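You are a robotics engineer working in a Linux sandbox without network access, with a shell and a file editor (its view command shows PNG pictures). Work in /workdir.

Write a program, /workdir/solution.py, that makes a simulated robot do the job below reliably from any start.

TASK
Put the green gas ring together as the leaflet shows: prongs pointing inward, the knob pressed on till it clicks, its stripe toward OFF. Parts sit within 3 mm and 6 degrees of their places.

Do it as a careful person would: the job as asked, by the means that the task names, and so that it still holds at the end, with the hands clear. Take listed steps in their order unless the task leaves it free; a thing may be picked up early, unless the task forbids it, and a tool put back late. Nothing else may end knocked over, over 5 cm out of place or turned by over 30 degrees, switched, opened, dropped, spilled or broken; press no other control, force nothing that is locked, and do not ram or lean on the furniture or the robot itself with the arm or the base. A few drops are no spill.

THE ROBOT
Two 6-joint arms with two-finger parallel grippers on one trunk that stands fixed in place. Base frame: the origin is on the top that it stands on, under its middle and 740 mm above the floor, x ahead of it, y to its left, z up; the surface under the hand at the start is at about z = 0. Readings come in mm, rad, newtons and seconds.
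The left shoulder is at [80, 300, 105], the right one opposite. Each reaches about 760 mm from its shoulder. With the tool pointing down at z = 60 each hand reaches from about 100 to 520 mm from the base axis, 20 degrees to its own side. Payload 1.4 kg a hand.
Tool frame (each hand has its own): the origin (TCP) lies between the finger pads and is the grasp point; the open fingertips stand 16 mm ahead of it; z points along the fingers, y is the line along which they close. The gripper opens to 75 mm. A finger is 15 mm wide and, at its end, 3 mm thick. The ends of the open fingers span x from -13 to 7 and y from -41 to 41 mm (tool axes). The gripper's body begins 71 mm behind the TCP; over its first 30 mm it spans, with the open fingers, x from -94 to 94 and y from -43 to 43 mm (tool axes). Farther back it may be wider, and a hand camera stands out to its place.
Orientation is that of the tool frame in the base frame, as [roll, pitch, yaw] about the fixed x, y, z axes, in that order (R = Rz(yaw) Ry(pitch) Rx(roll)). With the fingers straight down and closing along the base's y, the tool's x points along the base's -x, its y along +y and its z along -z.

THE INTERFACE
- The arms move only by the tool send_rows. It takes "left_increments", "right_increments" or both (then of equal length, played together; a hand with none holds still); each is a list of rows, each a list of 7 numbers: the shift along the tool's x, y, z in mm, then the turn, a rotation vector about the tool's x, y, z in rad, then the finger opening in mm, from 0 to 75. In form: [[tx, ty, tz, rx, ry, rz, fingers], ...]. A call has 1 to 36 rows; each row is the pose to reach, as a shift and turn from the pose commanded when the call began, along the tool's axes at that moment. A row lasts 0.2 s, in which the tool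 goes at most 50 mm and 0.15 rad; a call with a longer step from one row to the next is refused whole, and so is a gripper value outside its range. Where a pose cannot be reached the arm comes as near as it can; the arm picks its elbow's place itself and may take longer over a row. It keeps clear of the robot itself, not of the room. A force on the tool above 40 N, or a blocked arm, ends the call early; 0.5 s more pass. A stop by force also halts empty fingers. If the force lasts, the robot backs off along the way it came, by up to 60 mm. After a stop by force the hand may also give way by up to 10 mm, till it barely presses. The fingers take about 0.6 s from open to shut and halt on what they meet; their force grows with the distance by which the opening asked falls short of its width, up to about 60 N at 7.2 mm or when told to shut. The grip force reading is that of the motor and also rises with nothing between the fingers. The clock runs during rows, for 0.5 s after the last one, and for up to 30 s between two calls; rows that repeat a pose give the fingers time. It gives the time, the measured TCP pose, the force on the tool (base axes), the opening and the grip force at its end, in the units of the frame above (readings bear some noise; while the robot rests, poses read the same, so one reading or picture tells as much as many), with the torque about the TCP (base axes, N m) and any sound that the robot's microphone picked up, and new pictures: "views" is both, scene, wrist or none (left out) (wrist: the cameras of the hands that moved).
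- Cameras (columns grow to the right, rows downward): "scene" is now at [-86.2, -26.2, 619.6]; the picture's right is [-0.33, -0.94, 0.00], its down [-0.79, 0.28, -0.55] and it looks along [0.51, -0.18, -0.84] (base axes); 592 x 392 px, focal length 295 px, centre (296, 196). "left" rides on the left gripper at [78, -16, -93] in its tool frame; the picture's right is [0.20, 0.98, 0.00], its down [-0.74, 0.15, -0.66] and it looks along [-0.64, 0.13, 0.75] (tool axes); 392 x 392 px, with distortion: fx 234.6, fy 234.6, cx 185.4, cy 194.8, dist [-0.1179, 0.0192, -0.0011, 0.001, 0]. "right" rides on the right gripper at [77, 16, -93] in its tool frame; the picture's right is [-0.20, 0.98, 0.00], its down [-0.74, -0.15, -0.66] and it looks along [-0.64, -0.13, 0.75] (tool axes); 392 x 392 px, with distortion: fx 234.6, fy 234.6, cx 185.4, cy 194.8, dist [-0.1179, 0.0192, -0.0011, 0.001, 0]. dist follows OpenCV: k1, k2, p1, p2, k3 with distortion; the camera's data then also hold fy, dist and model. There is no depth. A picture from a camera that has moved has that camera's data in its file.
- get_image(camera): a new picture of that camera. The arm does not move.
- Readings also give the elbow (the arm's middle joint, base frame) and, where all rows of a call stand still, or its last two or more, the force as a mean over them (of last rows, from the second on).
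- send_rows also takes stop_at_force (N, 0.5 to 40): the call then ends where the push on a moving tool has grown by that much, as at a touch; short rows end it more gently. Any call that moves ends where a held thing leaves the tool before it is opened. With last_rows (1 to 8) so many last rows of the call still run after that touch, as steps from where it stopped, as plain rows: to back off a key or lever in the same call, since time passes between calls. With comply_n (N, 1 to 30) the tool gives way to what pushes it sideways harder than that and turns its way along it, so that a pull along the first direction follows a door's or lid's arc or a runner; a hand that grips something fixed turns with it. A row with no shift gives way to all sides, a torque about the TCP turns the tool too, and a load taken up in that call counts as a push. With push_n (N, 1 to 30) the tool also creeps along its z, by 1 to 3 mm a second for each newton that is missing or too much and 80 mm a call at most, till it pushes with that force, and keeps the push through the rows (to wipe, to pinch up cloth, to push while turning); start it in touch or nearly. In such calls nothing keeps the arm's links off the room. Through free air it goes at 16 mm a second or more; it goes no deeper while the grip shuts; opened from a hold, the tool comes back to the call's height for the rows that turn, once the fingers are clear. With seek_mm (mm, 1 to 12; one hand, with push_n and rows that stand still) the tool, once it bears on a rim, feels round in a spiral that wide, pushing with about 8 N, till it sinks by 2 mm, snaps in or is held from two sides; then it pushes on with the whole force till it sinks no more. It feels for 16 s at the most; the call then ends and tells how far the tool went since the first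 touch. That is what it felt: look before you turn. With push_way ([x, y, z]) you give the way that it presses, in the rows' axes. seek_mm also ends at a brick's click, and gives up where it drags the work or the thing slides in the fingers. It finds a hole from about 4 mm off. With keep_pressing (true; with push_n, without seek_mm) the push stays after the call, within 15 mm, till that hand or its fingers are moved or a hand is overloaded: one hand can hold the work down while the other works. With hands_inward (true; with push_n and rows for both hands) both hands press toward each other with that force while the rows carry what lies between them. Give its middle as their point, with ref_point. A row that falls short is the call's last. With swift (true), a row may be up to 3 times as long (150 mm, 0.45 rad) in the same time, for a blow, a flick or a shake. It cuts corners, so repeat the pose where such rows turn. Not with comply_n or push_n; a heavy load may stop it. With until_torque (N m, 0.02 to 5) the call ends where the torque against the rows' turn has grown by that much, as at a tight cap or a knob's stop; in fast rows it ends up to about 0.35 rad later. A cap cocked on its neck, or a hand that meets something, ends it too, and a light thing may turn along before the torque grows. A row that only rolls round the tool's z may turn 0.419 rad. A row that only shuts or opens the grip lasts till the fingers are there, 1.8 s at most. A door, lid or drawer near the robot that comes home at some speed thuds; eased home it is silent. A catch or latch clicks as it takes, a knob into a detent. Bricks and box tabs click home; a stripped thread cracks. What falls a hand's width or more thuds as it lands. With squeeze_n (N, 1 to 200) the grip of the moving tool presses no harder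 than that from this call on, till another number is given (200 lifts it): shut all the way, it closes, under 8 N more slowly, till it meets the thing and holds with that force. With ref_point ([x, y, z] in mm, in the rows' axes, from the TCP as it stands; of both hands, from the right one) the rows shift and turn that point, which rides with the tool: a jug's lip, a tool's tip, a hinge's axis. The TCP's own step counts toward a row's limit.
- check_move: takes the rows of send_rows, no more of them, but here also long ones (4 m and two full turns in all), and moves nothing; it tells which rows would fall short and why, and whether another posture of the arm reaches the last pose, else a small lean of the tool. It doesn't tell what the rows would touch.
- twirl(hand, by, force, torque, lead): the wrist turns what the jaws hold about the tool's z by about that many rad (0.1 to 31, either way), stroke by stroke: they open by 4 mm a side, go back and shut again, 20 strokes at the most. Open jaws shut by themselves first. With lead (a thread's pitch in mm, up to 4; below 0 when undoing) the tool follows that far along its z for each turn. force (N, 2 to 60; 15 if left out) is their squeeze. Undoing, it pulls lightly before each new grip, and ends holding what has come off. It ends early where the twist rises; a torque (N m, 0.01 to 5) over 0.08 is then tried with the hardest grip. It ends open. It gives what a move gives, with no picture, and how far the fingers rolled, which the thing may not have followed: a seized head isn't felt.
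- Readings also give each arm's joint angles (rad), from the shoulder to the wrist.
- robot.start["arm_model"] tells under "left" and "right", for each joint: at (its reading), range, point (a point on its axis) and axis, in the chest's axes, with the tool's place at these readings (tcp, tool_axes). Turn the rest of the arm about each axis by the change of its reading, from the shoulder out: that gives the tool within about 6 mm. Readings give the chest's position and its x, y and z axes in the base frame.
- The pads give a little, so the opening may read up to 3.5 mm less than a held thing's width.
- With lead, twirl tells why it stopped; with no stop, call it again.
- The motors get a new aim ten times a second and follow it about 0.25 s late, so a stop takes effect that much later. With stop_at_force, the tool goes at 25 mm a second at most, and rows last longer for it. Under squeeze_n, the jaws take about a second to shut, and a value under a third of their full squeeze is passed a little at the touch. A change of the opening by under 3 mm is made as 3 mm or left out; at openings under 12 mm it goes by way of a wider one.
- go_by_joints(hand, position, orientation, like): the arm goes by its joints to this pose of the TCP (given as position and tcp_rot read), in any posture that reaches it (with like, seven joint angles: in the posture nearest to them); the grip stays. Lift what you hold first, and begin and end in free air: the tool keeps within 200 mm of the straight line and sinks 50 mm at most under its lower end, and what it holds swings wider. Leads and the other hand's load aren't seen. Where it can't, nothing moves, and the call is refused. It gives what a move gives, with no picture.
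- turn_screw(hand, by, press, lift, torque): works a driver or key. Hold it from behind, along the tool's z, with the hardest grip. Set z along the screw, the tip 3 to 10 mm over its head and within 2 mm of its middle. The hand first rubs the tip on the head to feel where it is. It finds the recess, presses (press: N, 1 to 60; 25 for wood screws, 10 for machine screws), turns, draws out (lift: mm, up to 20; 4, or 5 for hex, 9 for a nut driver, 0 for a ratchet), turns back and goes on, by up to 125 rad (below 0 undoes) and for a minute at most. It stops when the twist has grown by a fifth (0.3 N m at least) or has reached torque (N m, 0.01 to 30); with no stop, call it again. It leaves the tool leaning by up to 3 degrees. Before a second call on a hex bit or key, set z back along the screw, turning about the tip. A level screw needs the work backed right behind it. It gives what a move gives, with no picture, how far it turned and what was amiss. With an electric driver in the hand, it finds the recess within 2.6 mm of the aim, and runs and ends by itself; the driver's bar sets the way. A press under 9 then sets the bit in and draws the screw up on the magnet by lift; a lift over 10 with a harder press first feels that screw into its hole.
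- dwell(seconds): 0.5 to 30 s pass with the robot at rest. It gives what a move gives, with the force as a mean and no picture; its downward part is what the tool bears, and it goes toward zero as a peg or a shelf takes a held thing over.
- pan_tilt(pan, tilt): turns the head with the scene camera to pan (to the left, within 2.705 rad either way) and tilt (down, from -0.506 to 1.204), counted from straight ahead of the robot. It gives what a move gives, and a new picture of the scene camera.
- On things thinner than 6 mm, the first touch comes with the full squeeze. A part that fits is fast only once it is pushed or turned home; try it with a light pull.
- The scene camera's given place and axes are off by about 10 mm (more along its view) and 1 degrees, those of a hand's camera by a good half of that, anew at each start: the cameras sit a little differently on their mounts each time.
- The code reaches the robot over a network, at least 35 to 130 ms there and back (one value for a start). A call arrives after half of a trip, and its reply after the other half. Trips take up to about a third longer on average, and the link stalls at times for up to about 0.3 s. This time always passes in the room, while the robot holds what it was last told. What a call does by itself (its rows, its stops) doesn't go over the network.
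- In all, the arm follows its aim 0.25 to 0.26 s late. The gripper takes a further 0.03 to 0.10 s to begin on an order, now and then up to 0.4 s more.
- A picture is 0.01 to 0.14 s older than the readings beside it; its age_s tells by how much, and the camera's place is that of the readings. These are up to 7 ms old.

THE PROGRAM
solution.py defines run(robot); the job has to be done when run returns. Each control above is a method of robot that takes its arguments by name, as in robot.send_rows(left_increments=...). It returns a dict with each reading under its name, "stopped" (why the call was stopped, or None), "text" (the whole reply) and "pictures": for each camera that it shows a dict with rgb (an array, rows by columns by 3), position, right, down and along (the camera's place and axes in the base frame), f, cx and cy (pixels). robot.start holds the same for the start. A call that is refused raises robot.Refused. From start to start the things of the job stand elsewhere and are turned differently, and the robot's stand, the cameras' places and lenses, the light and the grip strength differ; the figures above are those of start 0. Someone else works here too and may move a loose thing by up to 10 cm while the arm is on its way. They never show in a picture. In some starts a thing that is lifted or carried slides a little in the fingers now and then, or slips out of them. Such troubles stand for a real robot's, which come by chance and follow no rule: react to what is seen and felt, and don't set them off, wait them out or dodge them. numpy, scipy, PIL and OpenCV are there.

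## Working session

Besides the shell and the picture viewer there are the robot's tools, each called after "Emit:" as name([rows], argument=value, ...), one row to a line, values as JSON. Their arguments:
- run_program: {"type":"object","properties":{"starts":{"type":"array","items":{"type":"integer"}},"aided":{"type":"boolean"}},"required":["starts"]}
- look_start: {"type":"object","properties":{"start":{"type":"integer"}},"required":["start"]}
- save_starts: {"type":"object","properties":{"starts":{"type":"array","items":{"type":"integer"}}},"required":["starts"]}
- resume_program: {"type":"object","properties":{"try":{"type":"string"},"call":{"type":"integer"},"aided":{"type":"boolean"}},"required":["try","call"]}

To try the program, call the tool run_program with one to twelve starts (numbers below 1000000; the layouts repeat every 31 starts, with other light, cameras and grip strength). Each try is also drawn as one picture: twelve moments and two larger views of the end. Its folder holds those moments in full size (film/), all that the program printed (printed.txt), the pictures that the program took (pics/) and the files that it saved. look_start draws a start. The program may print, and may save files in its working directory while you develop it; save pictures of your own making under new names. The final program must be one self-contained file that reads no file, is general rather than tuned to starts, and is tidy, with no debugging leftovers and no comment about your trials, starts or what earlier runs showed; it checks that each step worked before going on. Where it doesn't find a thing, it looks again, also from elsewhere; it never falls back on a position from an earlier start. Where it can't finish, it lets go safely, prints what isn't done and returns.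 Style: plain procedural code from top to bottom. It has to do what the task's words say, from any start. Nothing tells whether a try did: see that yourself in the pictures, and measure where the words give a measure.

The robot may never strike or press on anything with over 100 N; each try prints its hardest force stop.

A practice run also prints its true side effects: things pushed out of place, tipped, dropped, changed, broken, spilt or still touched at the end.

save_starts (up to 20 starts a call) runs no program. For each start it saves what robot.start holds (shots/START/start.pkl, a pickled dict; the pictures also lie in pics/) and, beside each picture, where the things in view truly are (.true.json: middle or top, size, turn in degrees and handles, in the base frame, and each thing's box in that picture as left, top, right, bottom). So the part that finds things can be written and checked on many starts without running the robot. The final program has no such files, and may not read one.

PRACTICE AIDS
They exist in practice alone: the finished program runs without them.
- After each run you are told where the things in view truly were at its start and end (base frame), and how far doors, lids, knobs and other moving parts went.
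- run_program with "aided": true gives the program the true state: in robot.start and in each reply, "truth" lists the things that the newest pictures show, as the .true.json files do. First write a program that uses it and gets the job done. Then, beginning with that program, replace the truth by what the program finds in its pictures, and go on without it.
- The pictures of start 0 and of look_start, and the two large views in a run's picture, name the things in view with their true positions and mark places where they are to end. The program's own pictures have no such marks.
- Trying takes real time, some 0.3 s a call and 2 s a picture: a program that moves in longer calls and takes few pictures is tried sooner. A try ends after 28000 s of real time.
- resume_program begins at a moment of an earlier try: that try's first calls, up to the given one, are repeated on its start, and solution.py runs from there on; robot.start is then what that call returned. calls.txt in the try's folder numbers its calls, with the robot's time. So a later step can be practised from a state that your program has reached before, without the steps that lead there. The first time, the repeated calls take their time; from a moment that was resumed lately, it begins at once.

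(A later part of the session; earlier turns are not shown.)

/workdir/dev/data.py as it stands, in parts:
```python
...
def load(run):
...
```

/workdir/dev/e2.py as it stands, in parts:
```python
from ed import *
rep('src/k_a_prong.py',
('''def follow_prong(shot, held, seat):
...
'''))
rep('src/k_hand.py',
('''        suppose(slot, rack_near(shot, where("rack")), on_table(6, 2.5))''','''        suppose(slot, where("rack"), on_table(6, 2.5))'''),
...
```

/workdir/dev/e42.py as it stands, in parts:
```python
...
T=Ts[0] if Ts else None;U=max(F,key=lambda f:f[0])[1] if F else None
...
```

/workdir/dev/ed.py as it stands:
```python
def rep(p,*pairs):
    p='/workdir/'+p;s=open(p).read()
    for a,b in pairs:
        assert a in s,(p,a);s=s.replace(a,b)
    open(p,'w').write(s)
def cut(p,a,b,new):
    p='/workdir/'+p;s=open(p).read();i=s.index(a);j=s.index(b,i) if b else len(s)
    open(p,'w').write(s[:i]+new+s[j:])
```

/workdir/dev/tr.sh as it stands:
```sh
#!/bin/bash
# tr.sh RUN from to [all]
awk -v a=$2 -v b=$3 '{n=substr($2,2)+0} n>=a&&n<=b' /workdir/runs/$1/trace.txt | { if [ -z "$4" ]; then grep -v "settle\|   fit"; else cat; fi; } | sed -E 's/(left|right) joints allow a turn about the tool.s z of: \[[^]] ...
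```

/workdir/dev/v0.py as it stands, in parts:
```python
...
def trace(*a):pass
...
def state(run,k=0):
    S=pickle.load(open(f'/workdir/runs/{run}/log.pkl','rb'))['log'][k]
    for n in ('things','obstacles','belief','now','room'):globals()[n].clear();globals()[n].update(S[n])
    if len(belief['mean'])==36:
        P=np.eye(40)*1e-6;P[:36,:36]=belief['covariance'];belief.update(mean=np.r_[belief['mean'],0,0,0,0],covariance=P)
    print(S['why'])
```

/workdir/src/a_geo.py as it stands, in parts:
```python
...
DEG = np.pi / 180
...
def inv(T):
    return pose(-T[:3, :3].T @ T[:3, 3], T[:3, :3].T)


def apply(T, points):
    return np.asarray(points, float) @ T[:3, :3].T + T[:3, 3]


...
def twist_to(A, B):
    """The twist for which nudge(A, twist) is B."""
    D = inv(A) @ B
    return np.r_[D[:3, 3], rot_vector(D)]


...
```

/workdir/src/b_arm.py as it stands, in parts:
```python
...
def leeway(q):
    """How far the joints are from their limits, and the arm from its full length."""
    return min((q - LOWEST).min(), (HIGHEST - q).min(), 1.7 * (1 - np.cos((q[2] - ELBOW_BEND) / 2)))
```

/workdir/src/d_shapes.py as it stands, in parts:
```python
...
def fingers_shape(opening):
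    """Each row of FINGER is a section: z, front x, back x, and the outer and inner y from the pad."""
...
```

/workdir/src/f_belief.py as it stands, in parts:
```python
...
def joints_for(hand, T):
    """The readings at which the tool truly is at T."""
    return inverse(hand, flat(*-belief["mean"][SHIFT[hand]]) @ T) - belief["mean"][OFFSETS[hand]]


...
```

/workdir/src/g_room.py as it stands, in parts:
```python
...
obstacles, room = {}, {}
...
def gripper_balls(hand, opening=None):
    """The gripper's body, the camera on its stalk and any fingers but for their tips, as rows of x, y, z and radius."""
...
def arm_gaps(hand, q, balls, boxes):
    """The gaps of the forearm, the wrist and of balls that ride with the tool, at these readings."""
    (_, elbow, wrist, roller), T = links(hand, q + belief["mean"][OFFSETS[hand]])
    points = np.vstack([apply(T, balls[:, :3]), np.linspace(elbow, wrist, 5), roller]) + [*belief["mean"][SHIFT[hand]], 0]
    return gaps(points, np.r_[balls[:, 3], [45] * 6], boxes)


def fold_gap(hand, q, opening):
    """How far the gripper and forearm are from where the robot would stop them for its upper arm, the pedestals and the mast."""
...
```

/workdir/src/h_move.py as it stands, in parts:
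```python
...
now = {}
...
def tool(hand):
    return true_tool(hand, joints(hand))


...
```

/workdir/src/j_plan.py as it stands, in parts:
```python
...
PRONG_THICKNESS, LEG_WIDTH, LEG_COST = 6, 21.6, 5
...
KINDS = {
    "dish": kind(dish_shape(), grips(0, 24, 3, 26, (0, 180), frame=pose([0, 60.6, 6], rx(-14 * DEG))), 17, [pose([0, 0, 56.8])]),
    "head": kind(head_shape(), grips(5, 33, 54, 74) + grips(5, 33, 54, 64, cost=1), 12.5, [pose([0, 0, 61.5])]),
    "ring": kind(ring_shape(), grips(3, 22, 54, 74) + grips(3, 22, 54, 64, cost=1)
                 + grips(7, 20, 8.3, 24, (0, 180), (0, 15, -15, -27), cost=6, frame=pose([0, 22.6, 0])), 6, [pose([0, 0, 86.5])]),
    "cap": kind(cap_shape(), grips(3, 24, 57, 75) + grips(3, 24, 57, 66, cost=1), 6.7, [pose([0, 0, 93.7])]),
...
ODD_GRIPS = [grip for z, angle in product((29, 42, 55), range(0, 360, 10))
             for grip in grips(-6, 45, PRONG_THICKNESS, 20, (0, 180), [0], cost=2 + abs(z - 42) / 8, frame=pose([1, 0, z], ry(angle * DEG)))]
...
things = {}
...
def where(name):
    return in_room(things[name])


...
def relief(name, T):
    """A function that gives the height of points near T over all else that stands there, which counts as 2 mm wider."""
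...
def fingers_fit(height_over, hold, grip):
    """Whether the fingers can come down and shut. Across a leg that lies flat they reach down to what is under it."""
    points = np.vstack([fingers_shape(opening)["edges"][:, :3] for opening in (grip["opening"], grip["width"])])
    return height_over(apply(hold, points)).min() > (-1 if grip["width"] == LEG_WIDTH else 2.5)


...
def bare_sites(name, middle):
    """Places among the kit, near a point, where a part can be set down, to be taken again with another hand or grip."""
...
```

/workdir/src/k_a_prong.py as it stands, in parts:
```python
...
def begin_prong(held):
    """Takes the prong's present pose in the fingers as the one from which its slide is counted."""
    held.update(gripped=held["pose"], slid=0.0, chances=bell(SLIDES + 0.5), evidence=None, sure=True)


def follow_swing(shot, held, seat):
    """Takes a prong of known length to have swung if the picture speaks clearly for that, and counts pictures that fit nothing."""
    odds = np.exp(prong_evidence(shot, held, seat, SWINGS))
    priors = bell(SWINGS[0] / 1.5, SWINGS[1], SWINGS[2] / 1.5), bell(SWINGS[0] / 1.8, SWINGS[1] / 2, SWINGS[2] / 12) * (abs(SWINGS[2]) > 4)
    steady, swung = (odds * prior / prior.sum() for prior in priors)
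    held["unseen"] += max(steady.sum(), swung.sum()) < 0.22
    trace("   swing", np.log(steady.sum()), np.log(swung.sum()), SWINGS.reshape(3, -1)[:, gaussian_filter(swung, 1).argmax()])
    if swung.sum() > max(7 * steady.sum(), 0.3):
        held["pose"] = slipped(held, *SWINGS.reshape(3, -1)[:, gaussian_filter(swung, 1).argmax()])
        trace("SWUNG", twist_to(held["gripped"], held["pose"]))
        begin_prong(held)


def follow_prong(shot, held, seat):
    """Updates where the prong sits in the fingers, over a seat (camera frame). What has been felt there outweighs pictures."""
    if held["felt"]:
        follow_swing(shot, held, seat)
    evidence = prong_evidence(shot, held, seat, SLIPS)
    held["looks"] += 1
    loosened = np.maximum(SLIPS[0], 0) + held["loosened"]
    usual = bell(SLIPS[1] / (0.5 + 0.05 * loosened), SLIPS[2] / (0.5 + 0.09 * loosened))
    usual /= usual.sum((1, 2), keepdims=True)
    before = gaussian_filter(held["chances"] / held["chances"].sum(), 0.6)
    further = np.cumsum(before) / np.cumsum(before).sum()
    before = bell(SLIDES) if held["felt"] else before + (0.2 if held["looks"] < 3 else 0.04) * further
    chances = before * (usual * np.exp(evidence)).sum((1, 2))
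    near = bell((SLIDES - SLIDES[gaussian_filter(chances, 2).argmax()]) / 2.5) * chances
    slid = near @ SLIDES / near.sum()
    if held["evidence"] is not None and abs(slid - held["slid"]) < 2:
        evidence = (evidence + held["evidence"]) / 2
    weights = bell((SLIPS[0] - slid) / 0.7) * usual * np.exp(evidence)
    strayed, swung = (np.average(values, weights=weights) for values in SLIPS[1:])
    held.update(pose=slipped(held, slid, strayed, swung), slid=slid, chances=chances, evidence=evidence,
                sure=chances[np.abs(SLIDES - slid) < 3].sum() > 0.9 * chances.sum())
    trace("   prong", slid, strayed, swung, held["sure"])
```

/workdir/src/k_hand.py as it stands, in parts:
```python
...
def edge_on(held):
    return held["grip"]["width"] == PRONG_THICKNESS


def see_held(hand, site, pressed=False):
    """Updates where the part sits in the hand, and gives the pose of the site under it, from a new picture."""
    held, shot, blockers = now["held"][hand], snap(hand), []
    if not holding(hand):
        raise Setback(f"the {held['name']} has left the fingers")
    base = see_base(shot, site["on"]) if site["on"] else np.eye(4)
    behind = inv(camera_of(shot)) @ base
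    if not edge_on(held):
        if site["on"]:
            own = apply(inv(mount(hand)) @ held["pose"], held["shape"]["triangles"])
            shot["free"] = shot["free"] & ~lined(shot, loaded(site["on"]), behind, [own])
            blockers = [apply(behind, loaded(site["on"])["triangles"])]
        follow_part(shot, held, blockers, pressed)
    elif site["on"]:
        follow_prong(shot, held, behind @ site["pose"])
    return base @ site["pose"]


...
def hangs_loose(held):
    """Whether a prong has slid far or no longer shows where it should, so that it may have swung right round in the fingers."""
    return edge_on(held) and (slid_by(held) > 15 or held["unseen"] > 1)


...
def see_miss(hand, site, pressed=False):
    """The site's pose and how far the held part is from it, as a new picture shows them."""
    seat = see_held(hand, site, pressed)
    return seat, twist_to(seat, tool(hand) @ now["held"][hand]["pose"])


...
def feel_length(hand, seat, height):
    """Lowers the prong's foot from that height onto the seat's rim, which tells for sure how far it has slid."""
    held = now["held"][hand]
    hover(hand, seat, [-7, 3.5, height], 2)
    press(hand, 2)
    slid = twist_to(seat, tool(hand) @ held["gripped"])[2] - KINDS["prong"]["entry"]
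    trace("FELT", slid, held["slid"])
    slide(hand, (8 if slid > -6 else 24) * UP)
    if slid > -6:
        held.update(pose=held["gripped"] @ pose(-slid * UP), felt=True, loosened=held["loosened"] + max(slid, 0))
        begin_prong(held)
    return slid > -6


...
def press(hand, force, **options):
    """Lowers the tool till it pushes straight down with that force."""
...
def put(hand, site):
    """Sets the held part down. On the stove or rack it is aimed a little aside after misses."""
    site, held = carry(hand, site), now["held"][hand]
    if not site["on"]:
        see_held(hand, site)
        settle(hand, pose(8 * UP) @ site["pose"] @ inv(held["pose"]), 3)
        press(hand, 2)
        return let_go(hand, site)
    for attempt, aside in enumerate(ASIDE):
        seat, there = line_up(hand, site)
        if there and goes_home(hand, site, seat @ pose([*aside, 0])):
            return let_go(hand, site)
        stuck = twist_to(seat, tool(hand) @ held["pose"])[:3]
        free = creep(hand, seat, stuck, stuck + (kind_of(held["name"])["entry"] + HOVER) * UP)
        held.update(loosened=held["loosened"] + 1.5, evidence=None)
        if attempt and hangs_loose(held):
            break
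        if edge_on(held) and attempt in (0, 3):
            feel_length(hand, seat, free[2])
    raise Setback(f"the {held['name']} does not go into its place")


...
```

```bash
cd /workdir/dev; W=130 ./tr.sh 033_start230 124 132 | grep -v sink; echo;  W=130 ./tr.sh 033_start247 74 88 | grep -v sink; echo; W=130 ./tr.sh 033_start217 93 99 | grep -v sink
```

```text
931 #125 grip prong 3 [-0.01 -0.12 -0.79  0.2   0.58 -0.02]
936 #126    true [-16.7   1.1  18.3] [-0.8  0.9 -0.2] 2 -163.00 5.30
936 #126    prong -0.62 0.06 -0.06 True
940 #127    true [-19.8  -0.4  20.8] [ 2.2  2.2 -2.4] 1 -129.00 5.30
940 #127    prong -0.02 0.09 -0.11 False
940 #127 align prong 3 [-1.65 -0.46 72.34  0.04  0.01  0.23]
945 #128    true [-18.9  -0.3  20.6] [ 1.5  1.5 -1.9] 2 -129.00 5.30
945 #128    prong -0.19 0.04 -0.03 True
945 #128 align prong 3 [-1.09 -0.51 25.21  0.11  0.88 -0.18]
954 #129    true [-18.   -0.8  20.6] [ 1.5  0.6 -2.3] 1 -129.00 5.30
954 #129    prong -0.34 -0.02 0.02 False
954 #129 align prong 3 [-0.14 -0.25 20.54 -0.16 -0.04 -0.27]
958 #129 after prong 3 [ 2.58 -0.21 14.85 -0.03 -1.   -0.13]
972 #129 press [2.4, 3.1, 3.4]
972 #129 FELT -0.49 -0.34
974 #130    true [-18.   -0.9  20. ] [ 1.5  0.4 -2. ] 1 -129.00 5.30
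974 #130    swing 0.27 -1.28 [-1.   2.   6.5]
974 #130    prong -0.09 0.03 -0.07 True
974 #130 align prong 3 [-9.01  3.48 18.25  0.16  0.35 -0.13]
978 #131    true [-18.2   0.6  20. ] [ 0.4  1.5 -2. ] 1 -128.00 5.30
978 #131    swing -2.63 -3.49 [0. 2. 5.]
978 #131    prong 0.20 0.08 -0.14 True
978 #131 align prong 3 [-0.34  1.49 31.82 -0.02 -0.21  0.48]
983 #132    true [-18.5  -0.4  20.4] [ 1.4  1.1 -2. ] 1 -129.00 5.30
983 #132    swing -1.61 -2.93 [-2.  2.  9.]
983 #132    prong -0.04 -0.02 0.01 True
983 #132 align prong 3 [ 0.2  -0.8  21.21 -0.12  0.09  0.06]
988 #132 after prong 3 [ 3.17  0.21 14.66  0.03 -1.12 -0.02]
994 #132 SETBACK the prong 3 does not go into its place

522 #75 grip prong 2 [ 0.96 -0.62  0.61  0.65  0.6  -0.28]
527 #76    true [-17.   -2.2  31.2] [  2.8  -3.5 -11. ] 4 160.00 5.50
527 #76    prong 9.60 -0.23 1.60 True
531 #77    true [-12.5  -5.2  32.5] [ 4.  -3.3 -3.2] 2 -135.00 5.50
531 #77    prong 10.10 -0.11 1.42 True
531 #77 align prong 2 [-4.53 -4.32 70.43 -0.55  0.14 -0.56]
540 #77 press [1.0, 3.4, 4.9]
540 #77 FELT 10.20 10.10
542 #78    true [-12.4  -5.3  32.5] [ 3.8 -3.7 -3.2] 2 -135.00 5.50
542 #78    swing -0.40 -0.85 [-1.   1.5  5. ]
542 #78    prong 0.07 -0.22 0.93 True
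542 #78 align prong 2 [-10.52   1.55  18.12  -0.49   0.48  -0.27]
546 #79    true [-12.   -4.5  32.5] [ 3.3 -3.1 -3. ] 2 -135.00 5.50
546 #79    swing -0.18 -1.88 [-1.   1.5  5. ]
546 #79    prong -0.11 -0.20 1.09 True
546 #79 align prong 2 [-2.    0.04 30.6  -0.07  0.55  0.31]
555 #80    true [-10.4  -5.2  39.5] [  4.2  -3.  -10.3] 2 -135.00 5.50
555 #80    swing -4.49 -0.60 [-0.5  0.  11.5]
555 #80 SWUNG [-9.69  0.    1.85  0.   11.5   0.  ]
555 #80    prong -0.09 0.11 -0.02 True
555 #80 align prong 2 [-7.72  0.6  21.21  0.21 10.27  0.14]
560 #81    true [-9.4 -5.1 39. ] [ 6.1 -1.  -6.9] 8 -135.00 5.50
560 #81    swing 0.86 -1.90 [ 1. -1. -5.]
560 #81    prong -0.10 0.22 -0.35 True
560 #81 align prong 2 [-1.91 -1.46 30.29 -0.27  0.13  0.02]
565 #82    true [-8.9 -4.1 38.8] [ 4.9 -0.8 -7.1] 8 -135.00 5.50
565 #82    swing -3.48 -0.48 [ 1.  -0.5 10. ]
565 #82 SWUNG [-8.86  0.    0.07  0.   10.    0.  ]
565 #82    prong -0.01 0.12 -0.07 True
565 #82 align prong 2 [-9.59  0.27 21.22  0.28 10.06 -0.07]
570 #83    true [-8.  -5.5 39. ] [ 8.2  0.6 -2.6] 18 -135.00 5.50
570 #83    swing -1.37 0.63 [-0.5  1.  -7. ]
570 #83 SWUNG [ 7.03  0.    0.59  0.   -7.    0.  ]
570 #83    prong -0.03 0.01 0.31 True
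570 #83 align prong 2 [ 5.27 -1.18 30.05 -0.13 -6.22  0.03]
574 #84    true [-9.3 -3.8 38.4] [ 5.4 -0.  -4.5] 11 -135.00 5.50
574 #84    swing -1.87 -1.89 [-0.5 -0.5 -5. ]
574 #84    prong -0.32 -0.11 0.11 True
574 #84 align prong 2 [-0.71  0.1  31.33 -0.12  0.02  0.22]
593 #84 press [0.9, 4.0, 4.7]
594 #84 FELT 7.43 -0.32
595 #85    true [-6.8 -4.5 42.6] [ 5.8 -0.6 -1.9] 9 -135.00 5.40
595 #85    swing -0.95 -1.05 [ 0.5  0.  -7. ]
595 #85    prong -0.82 0.99 -0.79 True
595 #85 align prong 2 [-5.07  4.25 19.17 -0.02 -0.99 -0.27]
600 #86    true [-6.7 -4.1 42.7] [ 4.6 -1.1 -3.2] 8 -135.00 5.40
600 #86    swing -1.71 -1.29 [ 0.5  0.5 -7. ]
600 #86    prong -0.69 1.52 -2.14 True
600 #86 align prong 2 [ 0.78 -0.17 30.84 -0.11 -1.25  0.3 ]
604 #87    true [-7.2 -3.7 42.8] [ 3.8 -1.4 -3.4] 6 -135.00 5.40
604 #87    swing 0.11 -0.91 [0.  1.5 5. ]
604 #87    prong 0.33 -0.44 0.56 True
604 #87 align prong 2 [-4.7   0.15 18.33  0.01  2.69 -0.2 ]
609 #88    true [-7.3 -4.5 42.5] [ 6.6  0.2 -1.1] 9 -135.00 5.40
609 #88    swing -2.88 -1.25 [ 0.   0.  12.5]
609 #88    prong 0.03 -0.17 0.04 True
609 #88 align prong 2 [ 1.22 -0.26 20.17 -0.05 -0.62  0.01]
614 #88 after prong 2 [ 1.86  0.12 16.36  0.11 -1.02  0.04]
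620 #88 SETBACK the prong 2 does not go into its place

667 #93 grip prong 0 [-1.32 -0.27 -0.48  0.33  0.55 -0.15]
672 #94    true [-18.4  -0.9  29.9] [ -2.4   0.1 -18.1] 5 154.00 5.40
672 #94    prong -0.96 0.06 -0.03 False
672 #94 INJECT pitch 12
679 #95    true [-26.9   5.9  30.2] [ -6.5  -1.8 -23.5] 14 -52.00 5.40
679 #95    prong -0.38 0.01 0.01 False
679 #95 align prong 0 [ 3.94  0.03 61.73  0.82 -1.68 -0.74]
684 #96    true [-26.4   6.1  29.6] [ -5.9  -2.6 -23.3] 15 -51.00 5.40
684 #96    prong 20.92 -1.34 2.23 False
684 #96 align prong 0 [-0.49  0.45  8.2   0.15  1.71  0.19]
696 #96 press [1.8, 1.3, 4.4]
697 #96 FELT 17.41 20.92
698 #97    true [-27.1   5.   29.8] [-5.4 -1.2 -5.7] 13 -51.00 5.40
698 #97    swing -5.16 -1.76 [-1.   3.  15.5]
698 #97    prong 0.37 -1.38 1.71 True
698 #97 align prong 0 [-6.34  5.07 18.67  0.06 -0.67 -0.21]
703 #98    true [-27.5   4.8  29.6] [-6.8  0.6 -4.6] 14 -51.00 5.40
703 #98    swing -5.37 -1.89 [-1.   3.  15.5]
703 #98    prong 0.07 -0.87 0.53 True
703 #98 align prong 0 [ 2.28 -0.09 31.36 -0.04 -1.26  0.36]
707 #99    true [-26.6   5.2  29.5] [-5.9 -1.  -5.2] 15 -51.00 5.40
707 #99    swing -3.58 -1.29 [-1.5  2.5 16. ]
707 #99    prong 0.34 -0.93 0.90 True
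707 #99 align prong 0 [-0.37  0.55 18.07  0.18  0.32 -0.19]
717 #99 after prong 0 [-0.49  0.06 10.54 -0.98  0.75 -0.09]
731 #99 press [2.9, 1.2, 4.8]
732 #99 FELT -0.07 0.34
```

```bash
cd /workdir/dev; export OMP_NUM_THREADS=1 OPENBLAS_NUM_THREADS=1; cat > e3.py <<'E'
from ed import *
rep('src/k_a_prong.py',
('''    held["unseen"] += max(steady.sum(), swung.sum()) < 0.22
''',''),
('''    if swung.sum() > max(7 * steady.sum(), 0.3):
''','''    if swung.sum() > (7 if swung.sum() > 0.3 else 25) * steady.sum():
'''),
('''        trace("SWUNG", twist_to(held["gripped"], held["pose"]))
        begin_prong(held)
''','''        trace("SWUNG", twist_to(held["gripped"], held["pose"]))
        begin_prong(held)
    elif max(steady.sum(), swung.sum()) < 0.22:
        held["unseen"] += 1
'''),
('''    if held["felt"]:
        follow_swing''','''    if held["felt"] and held["looks"] < 2:
        follow_swing'''),
('(0.2 if held["looks"] < 3 else 0.04)','(0.2 if held["looks"] < 3 else 0.04)'))
rep('src/k_hand.py',
('felt=True, loosened','felt=True, looks=0, loosened'),
('held["unseen"] > 1','held["unseen"] > 2'),
('attempt in (0, 3)','attempt in (0, 1, 3)'),
('''    if not edge_on(held):
        _, miss = see_miss(hand, site, True)
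''','''    if held["name"] == "head" and miss[2] > deep:
        press(hand, 5, seek_mm=5)
    if not edge_on(held):
        _, miss = see_miss(hand, site, True)
'''))
E
python3 e3.py; cat > q64.py <<'E'
exec(open('v0.py').read())
import sys
S=pickle.load(open('/workdir/runs/033_start240/log.pkl','rb'))['log'];print([s['why'] for s in S])
state('033_start240',1)
hand=list(now['held'])[0];held=now['held'][hand];print(hand,tool(hand)[:3,3],inv(held['pose']))
sites=bare_sites(held['name'],tool(hand)[:3,3]);print(len(sites),{tuple(np.round(apply(s['pose'],[20,0,34])[:2],-1)) for s in sites})
print({n:where(n)[:2,3] for n in things if not things[n]['on']})
g=dict(held['grip'],pose=inv(held['pose']))
for s in sites[:40]:
    hold=s['pose']@g['pose'];q=joints_for(hand,hold)
    print(s['pose'][:3,3],hold[2,2].round(2),leeway(q).round(2),fingers_fit(relief(held['name'],s['pose']),hold,g),fold_gap(hand,q,30).round(),arm_gaps(hand,q,gripper_balls(hand),[b for n,b in obstacles.items()]).min().round())
E
python3 q64.py
```

```text
['no way to carry the prong 0', 'the prong 0 does not go into its place', 'end']
the prong 0 does not go into its place
right [324.34 -61.6   86.68] [[-1.    0.    0.08  0.15]
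 [ 0.    1.    0.    0.  ]
 [-0.08  0.   -1.   47.8 ]
 [ 0.    0.    0.    1.  ]]
160 {(np.float64(350.0), np.float64(300.0)), (np.float64(170.0), np.float64(270.0)), (np.float64(260.0), np.float64(270.0)), (np.float64(290.0), np.float64(360.0))}
{'stove': array([347.96, 108.38]), 'leaflet': array([519.9 , 103.09]), 'rack': array([ 338.98, -119.23]), 'knob': array([ 205.97, -171.01])}
[244.19 268.4    0.  ] -1.0 -0.08 True 50.0 14.0
[250.1  254.15   0.  ] -1.0 -0.08 True 90.0 14.0
[264.34 248.25   0.  ] -1.0 -0.08 True 77.0 14.0
[278.59 254.15   0.  ] -1.0 -0.08 True 90.0 -6.0
[284.49 268.4    0.  ] -1.0 -0.13 True 90.0 -4.0
[278.59 282.65   0.  ] -1.0 -0.59 True 95.0 15.0
[264.34 288.55   0.  ] -1.0 -0.78 True 99.0 17.0
[250.1  282.65   0.  ] -1.0 -0.13 True 57.0 15.0
[334.19 298.4    0.  ] -1.0 -0.08 True 84.0 -11.0
[340.1  284.15   0.  ] -1.0 -0.08 True 107.0 -2.0
[354.34 278.25   0.  ] -1.0 -0.08 True 86.0 -9.0
[368.59 284.15   0.  ] -1.0 -0.08 True 127.0 -20.0
[374.49 298.4    0.  ] -1.0 -0.11 True 127.0 -11.0
[368.59 312.65   0.  ] -1.0 -0.7 True 129.0 -1.0
[354.34 318.55   0.  ] -1.0 -0.67 True 132.0 -9.0
[340.1  312.65   0.  ] -1.0 -0.1 True 113.0 -9.0
[154.19 268.4    0.  ] -1.0 -0.09 True 19.0 20.0
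[160.1  254.15   0.  ] -1.0 -0.08 True 21.0 24.0
[174.34 248.25   0.  ] -1.0 -0.08 True 28.0 19.0
[188.59 254.15   0.  ] -1.0 -0.08 True 20.0 20.0
[194.49 268.4    0.  ] -1.0 -0.13 True 20.0 14.0
[188.59 282.65   0.  ] -1.0 -0.44 True 25.0 21.0
[174.34 288.55   0.  ] -1.0 -0.93 True 31.0 26.0
[160.1  282.65   0.  ] -1.0 -0.16 True -15.0 -26.0
[274.19 358.4    0.  ] -1.0 -0.08 True 33.0 -4.0
[280.1  344.15   0.  ] -1.0 -0.08 True 86.0 -6.0
[294.34 338.25   0.  ] -1.0 -0.08 True 84.0 -6.0
[308.59 344.15   0.  ] -1.0 -0.08 True 87.0 -11.0
[314.49 358.4    0.  ] -1.0 -0.08 True 87.0 -6.0
[308.59 372.65   0.  ] -1.0 -0.58 True 91.0 -5.0
[294.34 378.55   0.  ] -1.0 -0.79 True 97.0 -3.0
[280.1  372.65   0.  ] -1.0 -0.09 True 57.0 -3.0
[224.84 268.4    9.13] -0.6 -0.49 True 98.0 -59.0
[236.41 240.47   9.13] -0.6 -0.73 True 42.0 -58.0
[264.34 228.9    9.13] -0.6 -0.74 True 26.0 -31.0
[292.28 240.47   9.13] -0.6 -0.54 True 22.0 -21.0
[303.85 268.4    9.13] -0.6 -0.08 True -2.0 -23.0
[292.28 296.34   9.13] -0.6 -0.65 False 57.0 -24.0
[264.34 307.91   9.13] -0.6 -0.84 False 127.0 -44.0
[236.41 296.34   9.13] -0.6 -0.08 False 147.0 -47.0
```

```bash
cd /workdir/dev; export OMP_NUM_THREADS=1 OPENBLAS_NUM_THREADS=1; cat > q65.py <<'E'
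exec(open('v0.py').read())
import sys,collections
ims=[]
for run,k,hand in (('033_start218',1,'left'),('033_start246',1,'right')):
    state(run,k);name='prong 2';T=where(name);print(T.round(2),now['caution'])
    boxes={n:b for n,b in obstacles.items() if n!=name};h=relief(name,T)
    for g in KINDS['prong']['grips']+ODD_GRIPS:
        hold=T@g['pose']
        if hold[2,2]>-0.4:continue
        q=joints_for(hand,hold);ag=arm_gaps(hand,q,gripper_balls(hand),list(boxes.values()))
        pts=np.vstack([fingers_shape(o)["edges"][:, :3] for o in (g["opening"], g["width"])]);hh=h(apply(hold,pts))
        if g['width']==LEG_WIDTH:print(g['width'],g['pose'][2,3].round(),'tilt %.0f'%(np.arccos(-hold[2,2])/DEG),'lee %.2f'%leeway(q),'fing %.1f'%hh.min(),pts[hh.argmin()].round(),'fold %.0f'%fold_gap(hand,q,38),'gap %.0f'%ag.min(),list(boxes)[ag.argmin()])
    S=pickle.load(open(f'/workdir/runs/{run}/log.pkl','rb'))['shots']
    ims+=[cv2.resize(S[n]['shot']['rgb'],None,fx=1.5,fy=1.5) for n in ((85,86,87) if hand=='left' else (111,112,113))]
cv2.imwrite('../v/a.png',np.vstack([np.hstack(ims[:3]),np.hstack(ims[3:])])[...,::-1])
E
python3 q65.py
```

```text
lost sight of the prong 2
[[  0.16  -0.     0.99 374.68]
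 [ -0.99  -0.     0.16 406.12]
 [  0.    -1.    -0.     3.  ]
 [  0.     0.     0.     1.  ]] 0.5
21.6 23.0 tilt 37 lee -0.95 fing -8.8 [  7. -36. -34.] fold 127 gap -2 stove
21.6 24.0 tilt 30 lee -0.94 fing -6.9 [  7. -36. -34.] fold 143 gap -2 stove
21.6 26.0 tilt 18 lee -0.95 fing -8.8 [  7. -34. -30.] fold 169 gap -1 stove
21.6 29.0 tilt 0 lee -0.97 fing -14.5 [  7. -33. -26.] fold 195 gap 10 prong 0
21.6 32.0 tilt 18 lee -1.00 fing -18.3 [  7. -32. -24.] fold 192 gap -13 leaflet
21.6 34.0 tilt 30 lee -1.02 fing -23.3 [  7. -31. -23.] fold 170 gap -37 leaflet
21.6 35.0 tilt 37 lee -1.03 fing -25.9 [  7. -31. -23.] fold 156 gap -49 leaflet
21.6 35.0 tilt 37 lee -0.54 fing -16.0 [  7.  32. -24.] fold 16 gap -51 leaflet
21.6 34.0 tilt 30 lee -0.26 fing -13.2 [  7.  33. -26.] fold 39 gap -33 leaflet
21.6 32.0 tilt 18 lee 0.10 fing -12.2 [  7.  33. -26.] fold 96 gap -14 leaflet
21.6 29.0 tilt 0 lee 0.36 fing -9.1 [  7.  35. -32.] fold 146 gap 11 prong 0
21.6 26.0 tilt 18 lee 0.60 fing -9.7 [  7.  36. -34.] fold 154 gap 7 prong 0
21.6 24.0 tilt 30 lee 0.76 fing -10.8 [  7.  37. -37.] fold 145 gap 0 stove
21.6 23.0 tilt 37 lee 0.70 fing -13.0 [  7.  38. -39.] fold 140 gap -2 stove
21.6 36.0 tilt 37 lee -0.96 fing -11.7 [  7. -34. -30.] fold 140 gap -3 stove
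21.6 37.0 tilt 30 lee -0.95 fing -11.6 [  7. -34. -28.] fold 154 gap -3 stove
21.6 39.0 tilt 18 lee -0.96 fing -10.5 [  7. -34. -28.] fold 179 gap -1 stove
21.6 42.0 tilt 0 lee -0.98 fing -18.1 [  7. -31. -23.] fold 201 gap 11 prong 0
21.6 45.0 tilt 18 lee -1.00 fing -14.9 [  7. -34. -28.] fold 192 gap -24 leaflet
21.6 47.0 tilt 30 lee -1.02 fing 0.6 [  7. -21.  16.] fold 167 gap -48 leaflet
21.6 48.0 tilt 37 lee -1.03 fing 0.6 [  7. -21.  16.] fold 148 gap -61 leaflet
21.6 48.0 tilt 37 lee -0.54 fing -16.0 [  7.  32. -24.] fold 16 gap -52 leaflet
21.6 47.0 tilt 30 lee -0.46 fing -14.7 [  7.  32. -24.] fold 19 gap -43 leaflet
21.6 45.0 tilt 18 lee 0.05 fing -14.0 [  7.  32. -24.] fold 87 gap -25 leaflet
21.6 42.0 tilt 0 lee 0.32 fing -14.5 [  7.  33. -26.] fold 149 gap 7 leaflet
21.6 39.0 tilt 18 lee 0.56 fing -13.1 [  7.  34. -30.] fold 164 gap 6 prong 0
21.6 37.0 tilt 30 lee 0.73 fing -13.9 [  7.  36. -34.] fold 158 gap 0 stove
21.6 36.0 tilt 37 lee 0.75 fing -15.8 [  7.  37. -35.] fold 153 gap -4 stove
injected dropTraceback (most recent call last):
  File "/workdir/dev/q65.py", line 5, in <module>
    state(run,k);name='prong 2';T=where(name);print(T.round(2),now['caution'])
                                  ~~~~~^^^^^^
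  File "/workdir/src/j_plan.py", line 90, in where
    return in_room(things[name])
                   ~~~~~~^^^^^^
KeyError: 'prong 2'
```

View /workdir/v/a.png

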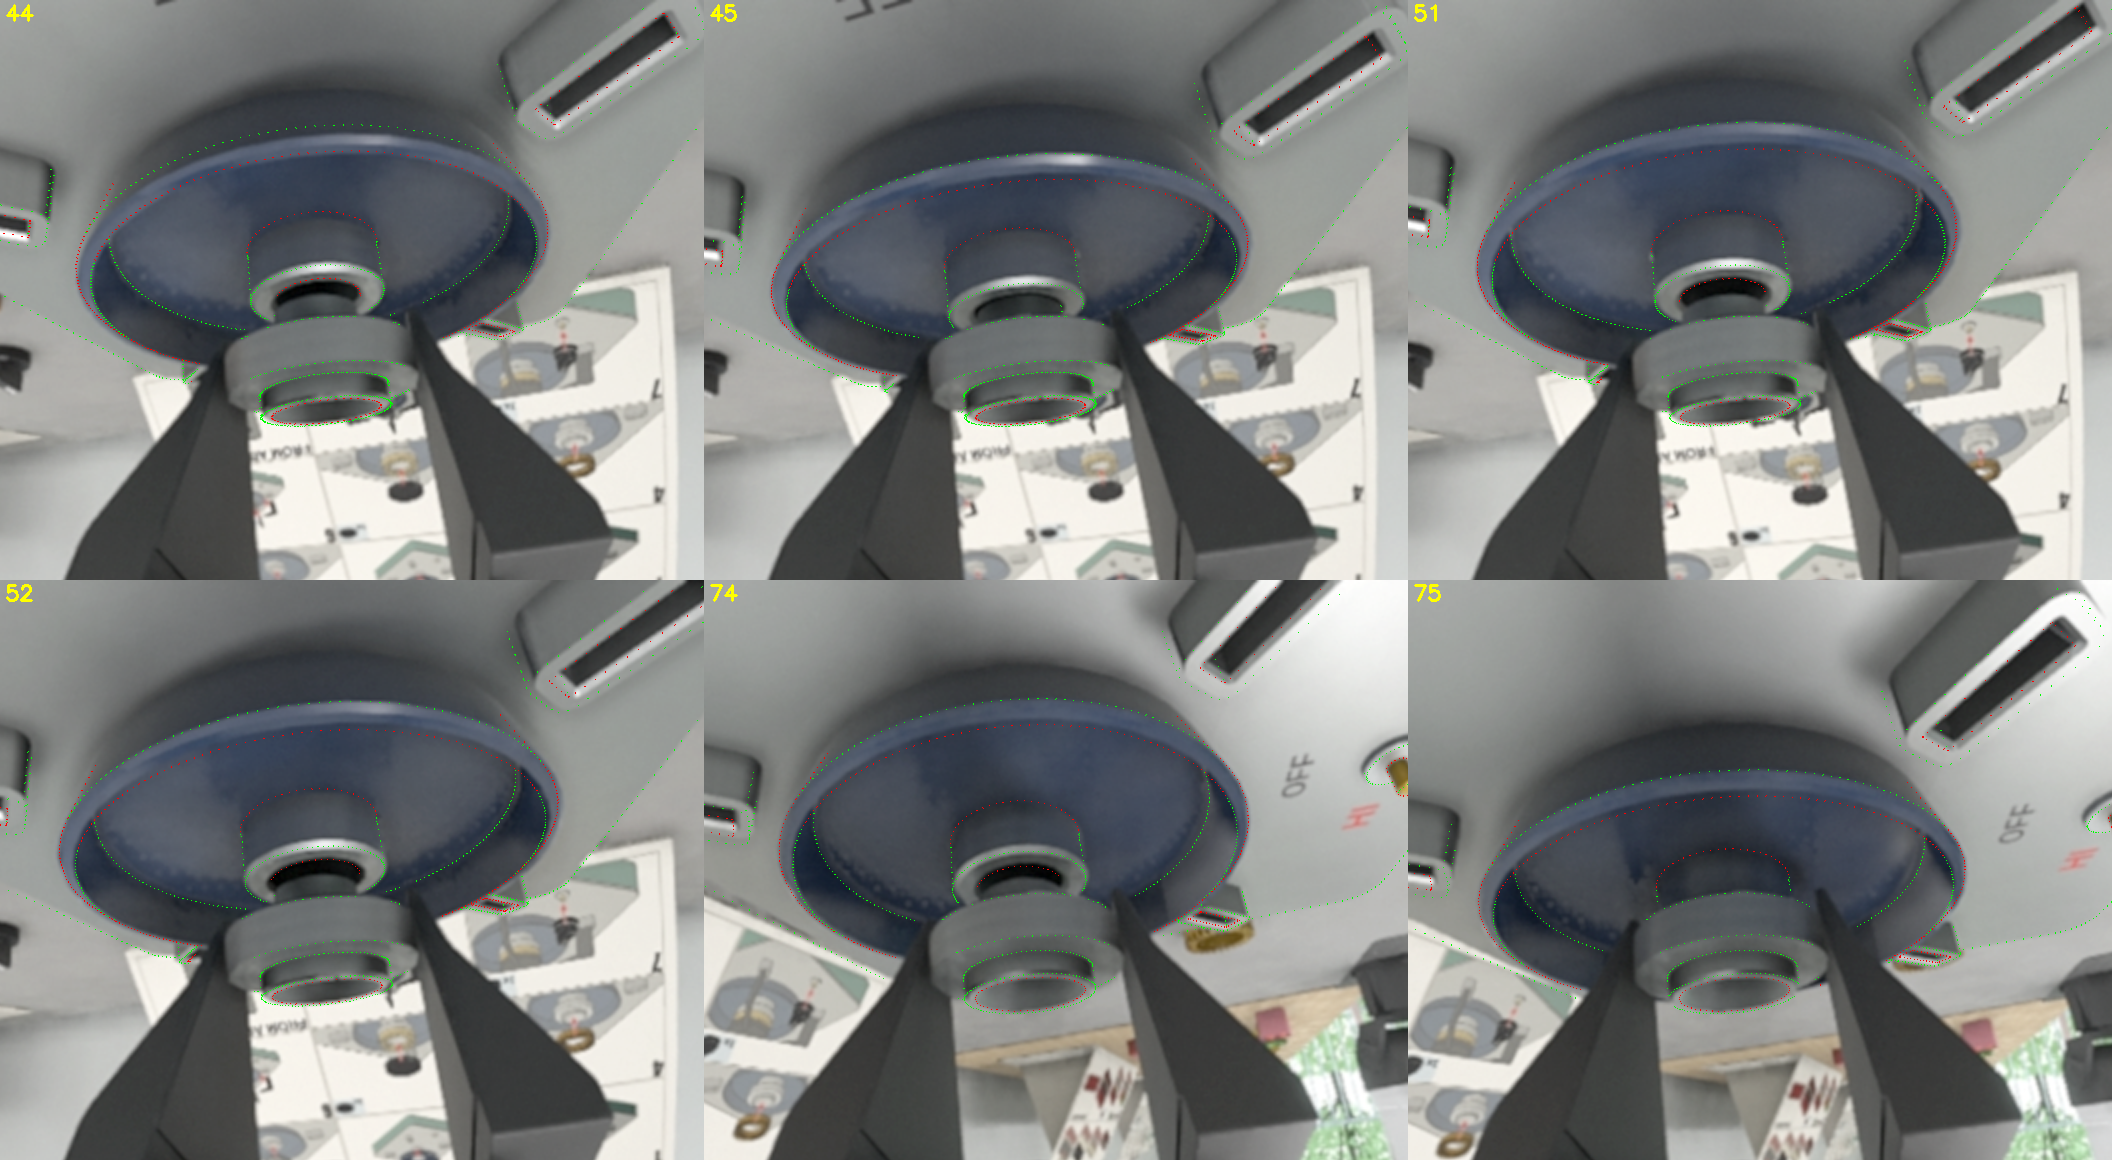

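```bash
cd /workdir/dev; export OMP_NUM_THREADS=1 OPENBLAS_NUM_THREADS=1; sed -i "s/('033_start246',1,'right')/('033_start246',3,'right')/; s/if g\['width'\]==LEG_WIDTH:print/if hand=='right' and leeway(q)>0:print/" q65.py; python3 q65.py
```

```text
lost sight of the prong 2
[[  0.16  -0.     0.99 374.68]
 [ -0.99  -0.     0.16 406.12]
 [  0.    -1.    -0.     3.  ]
 [  0.     0.     0.     1.  ]] 0.5
lost sight of the prong 2
[[  -0.08    0.06   -0.99  334.63]
 [  -0.96    0.28    0.1  -330.02]
 [   0.28    0.96    0.03    4.78]
 [   0.      0.      0.      1.  ]] 0.25
62 67.0 tilt 56 lee 0.00 fing -57.7 [ 7. 43.  2.] fold 18 gap -29 stove
62 67.0 tilt 51 lee 0.08 fing -56.8 [ 7. 43.  2.] fold 19 gap -29 stove
21.6 24.0 tilt 36 lee 0.07 fing -28.0 [  7.  29. -17.] fold 89 gap -7 stove
21.6 26.0 tilt 26 lee 0.28 fing -30.5 [  7.  28. -14.] fold 98 gap -7 stove
21.6 29.0 tilt 16 lee 0.60 fing -34.5 [  7.  27. -12.] fold 94 gap -2 stove
21.6 32.0 tilt 23 lee 0.73 fing -38.9 [ 7. 26. -8.] fold 67 gap -8 stove
21.6 34.0 tilt 32 lee 0.53 fing -40.7 [ 7. 26. -8.] fold 51 gap -32 stove
21.6 35.0 tilt 38 lee 0.41 fing -42.3 [ 7. 26. -8.] fold 48 gap -34 stove
21.6 37.0 tilt 36 lee 0.10 fing -35.7 [ 7. 26. -6.] fold 87 gap -11 stove
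21.6 39.0 tilt 26 lee 0.30 fing -39.6 [ 7. 25. -2.] fold 93 gap -8 stove
21.6 42.0 tilt 16 lee 0.61 fing -42.7 [ 7. 25. -2.] fold 84 gap -2 stove
21.6 45.0 tilt 23 lee 0.69 fing -45.2 [ 7. 25. -0.] fold 55 gap -8 stove
21.6 47.0 tilt 32 lee 0.49 fing -46.5 [ 7. 25. -0.] fold 40 gap -29 stove
21.6 48.0 tilt 38 lee 0.38 fing -47.5 [ 7. 25. -0.] fold 37 gap -22 stove
```

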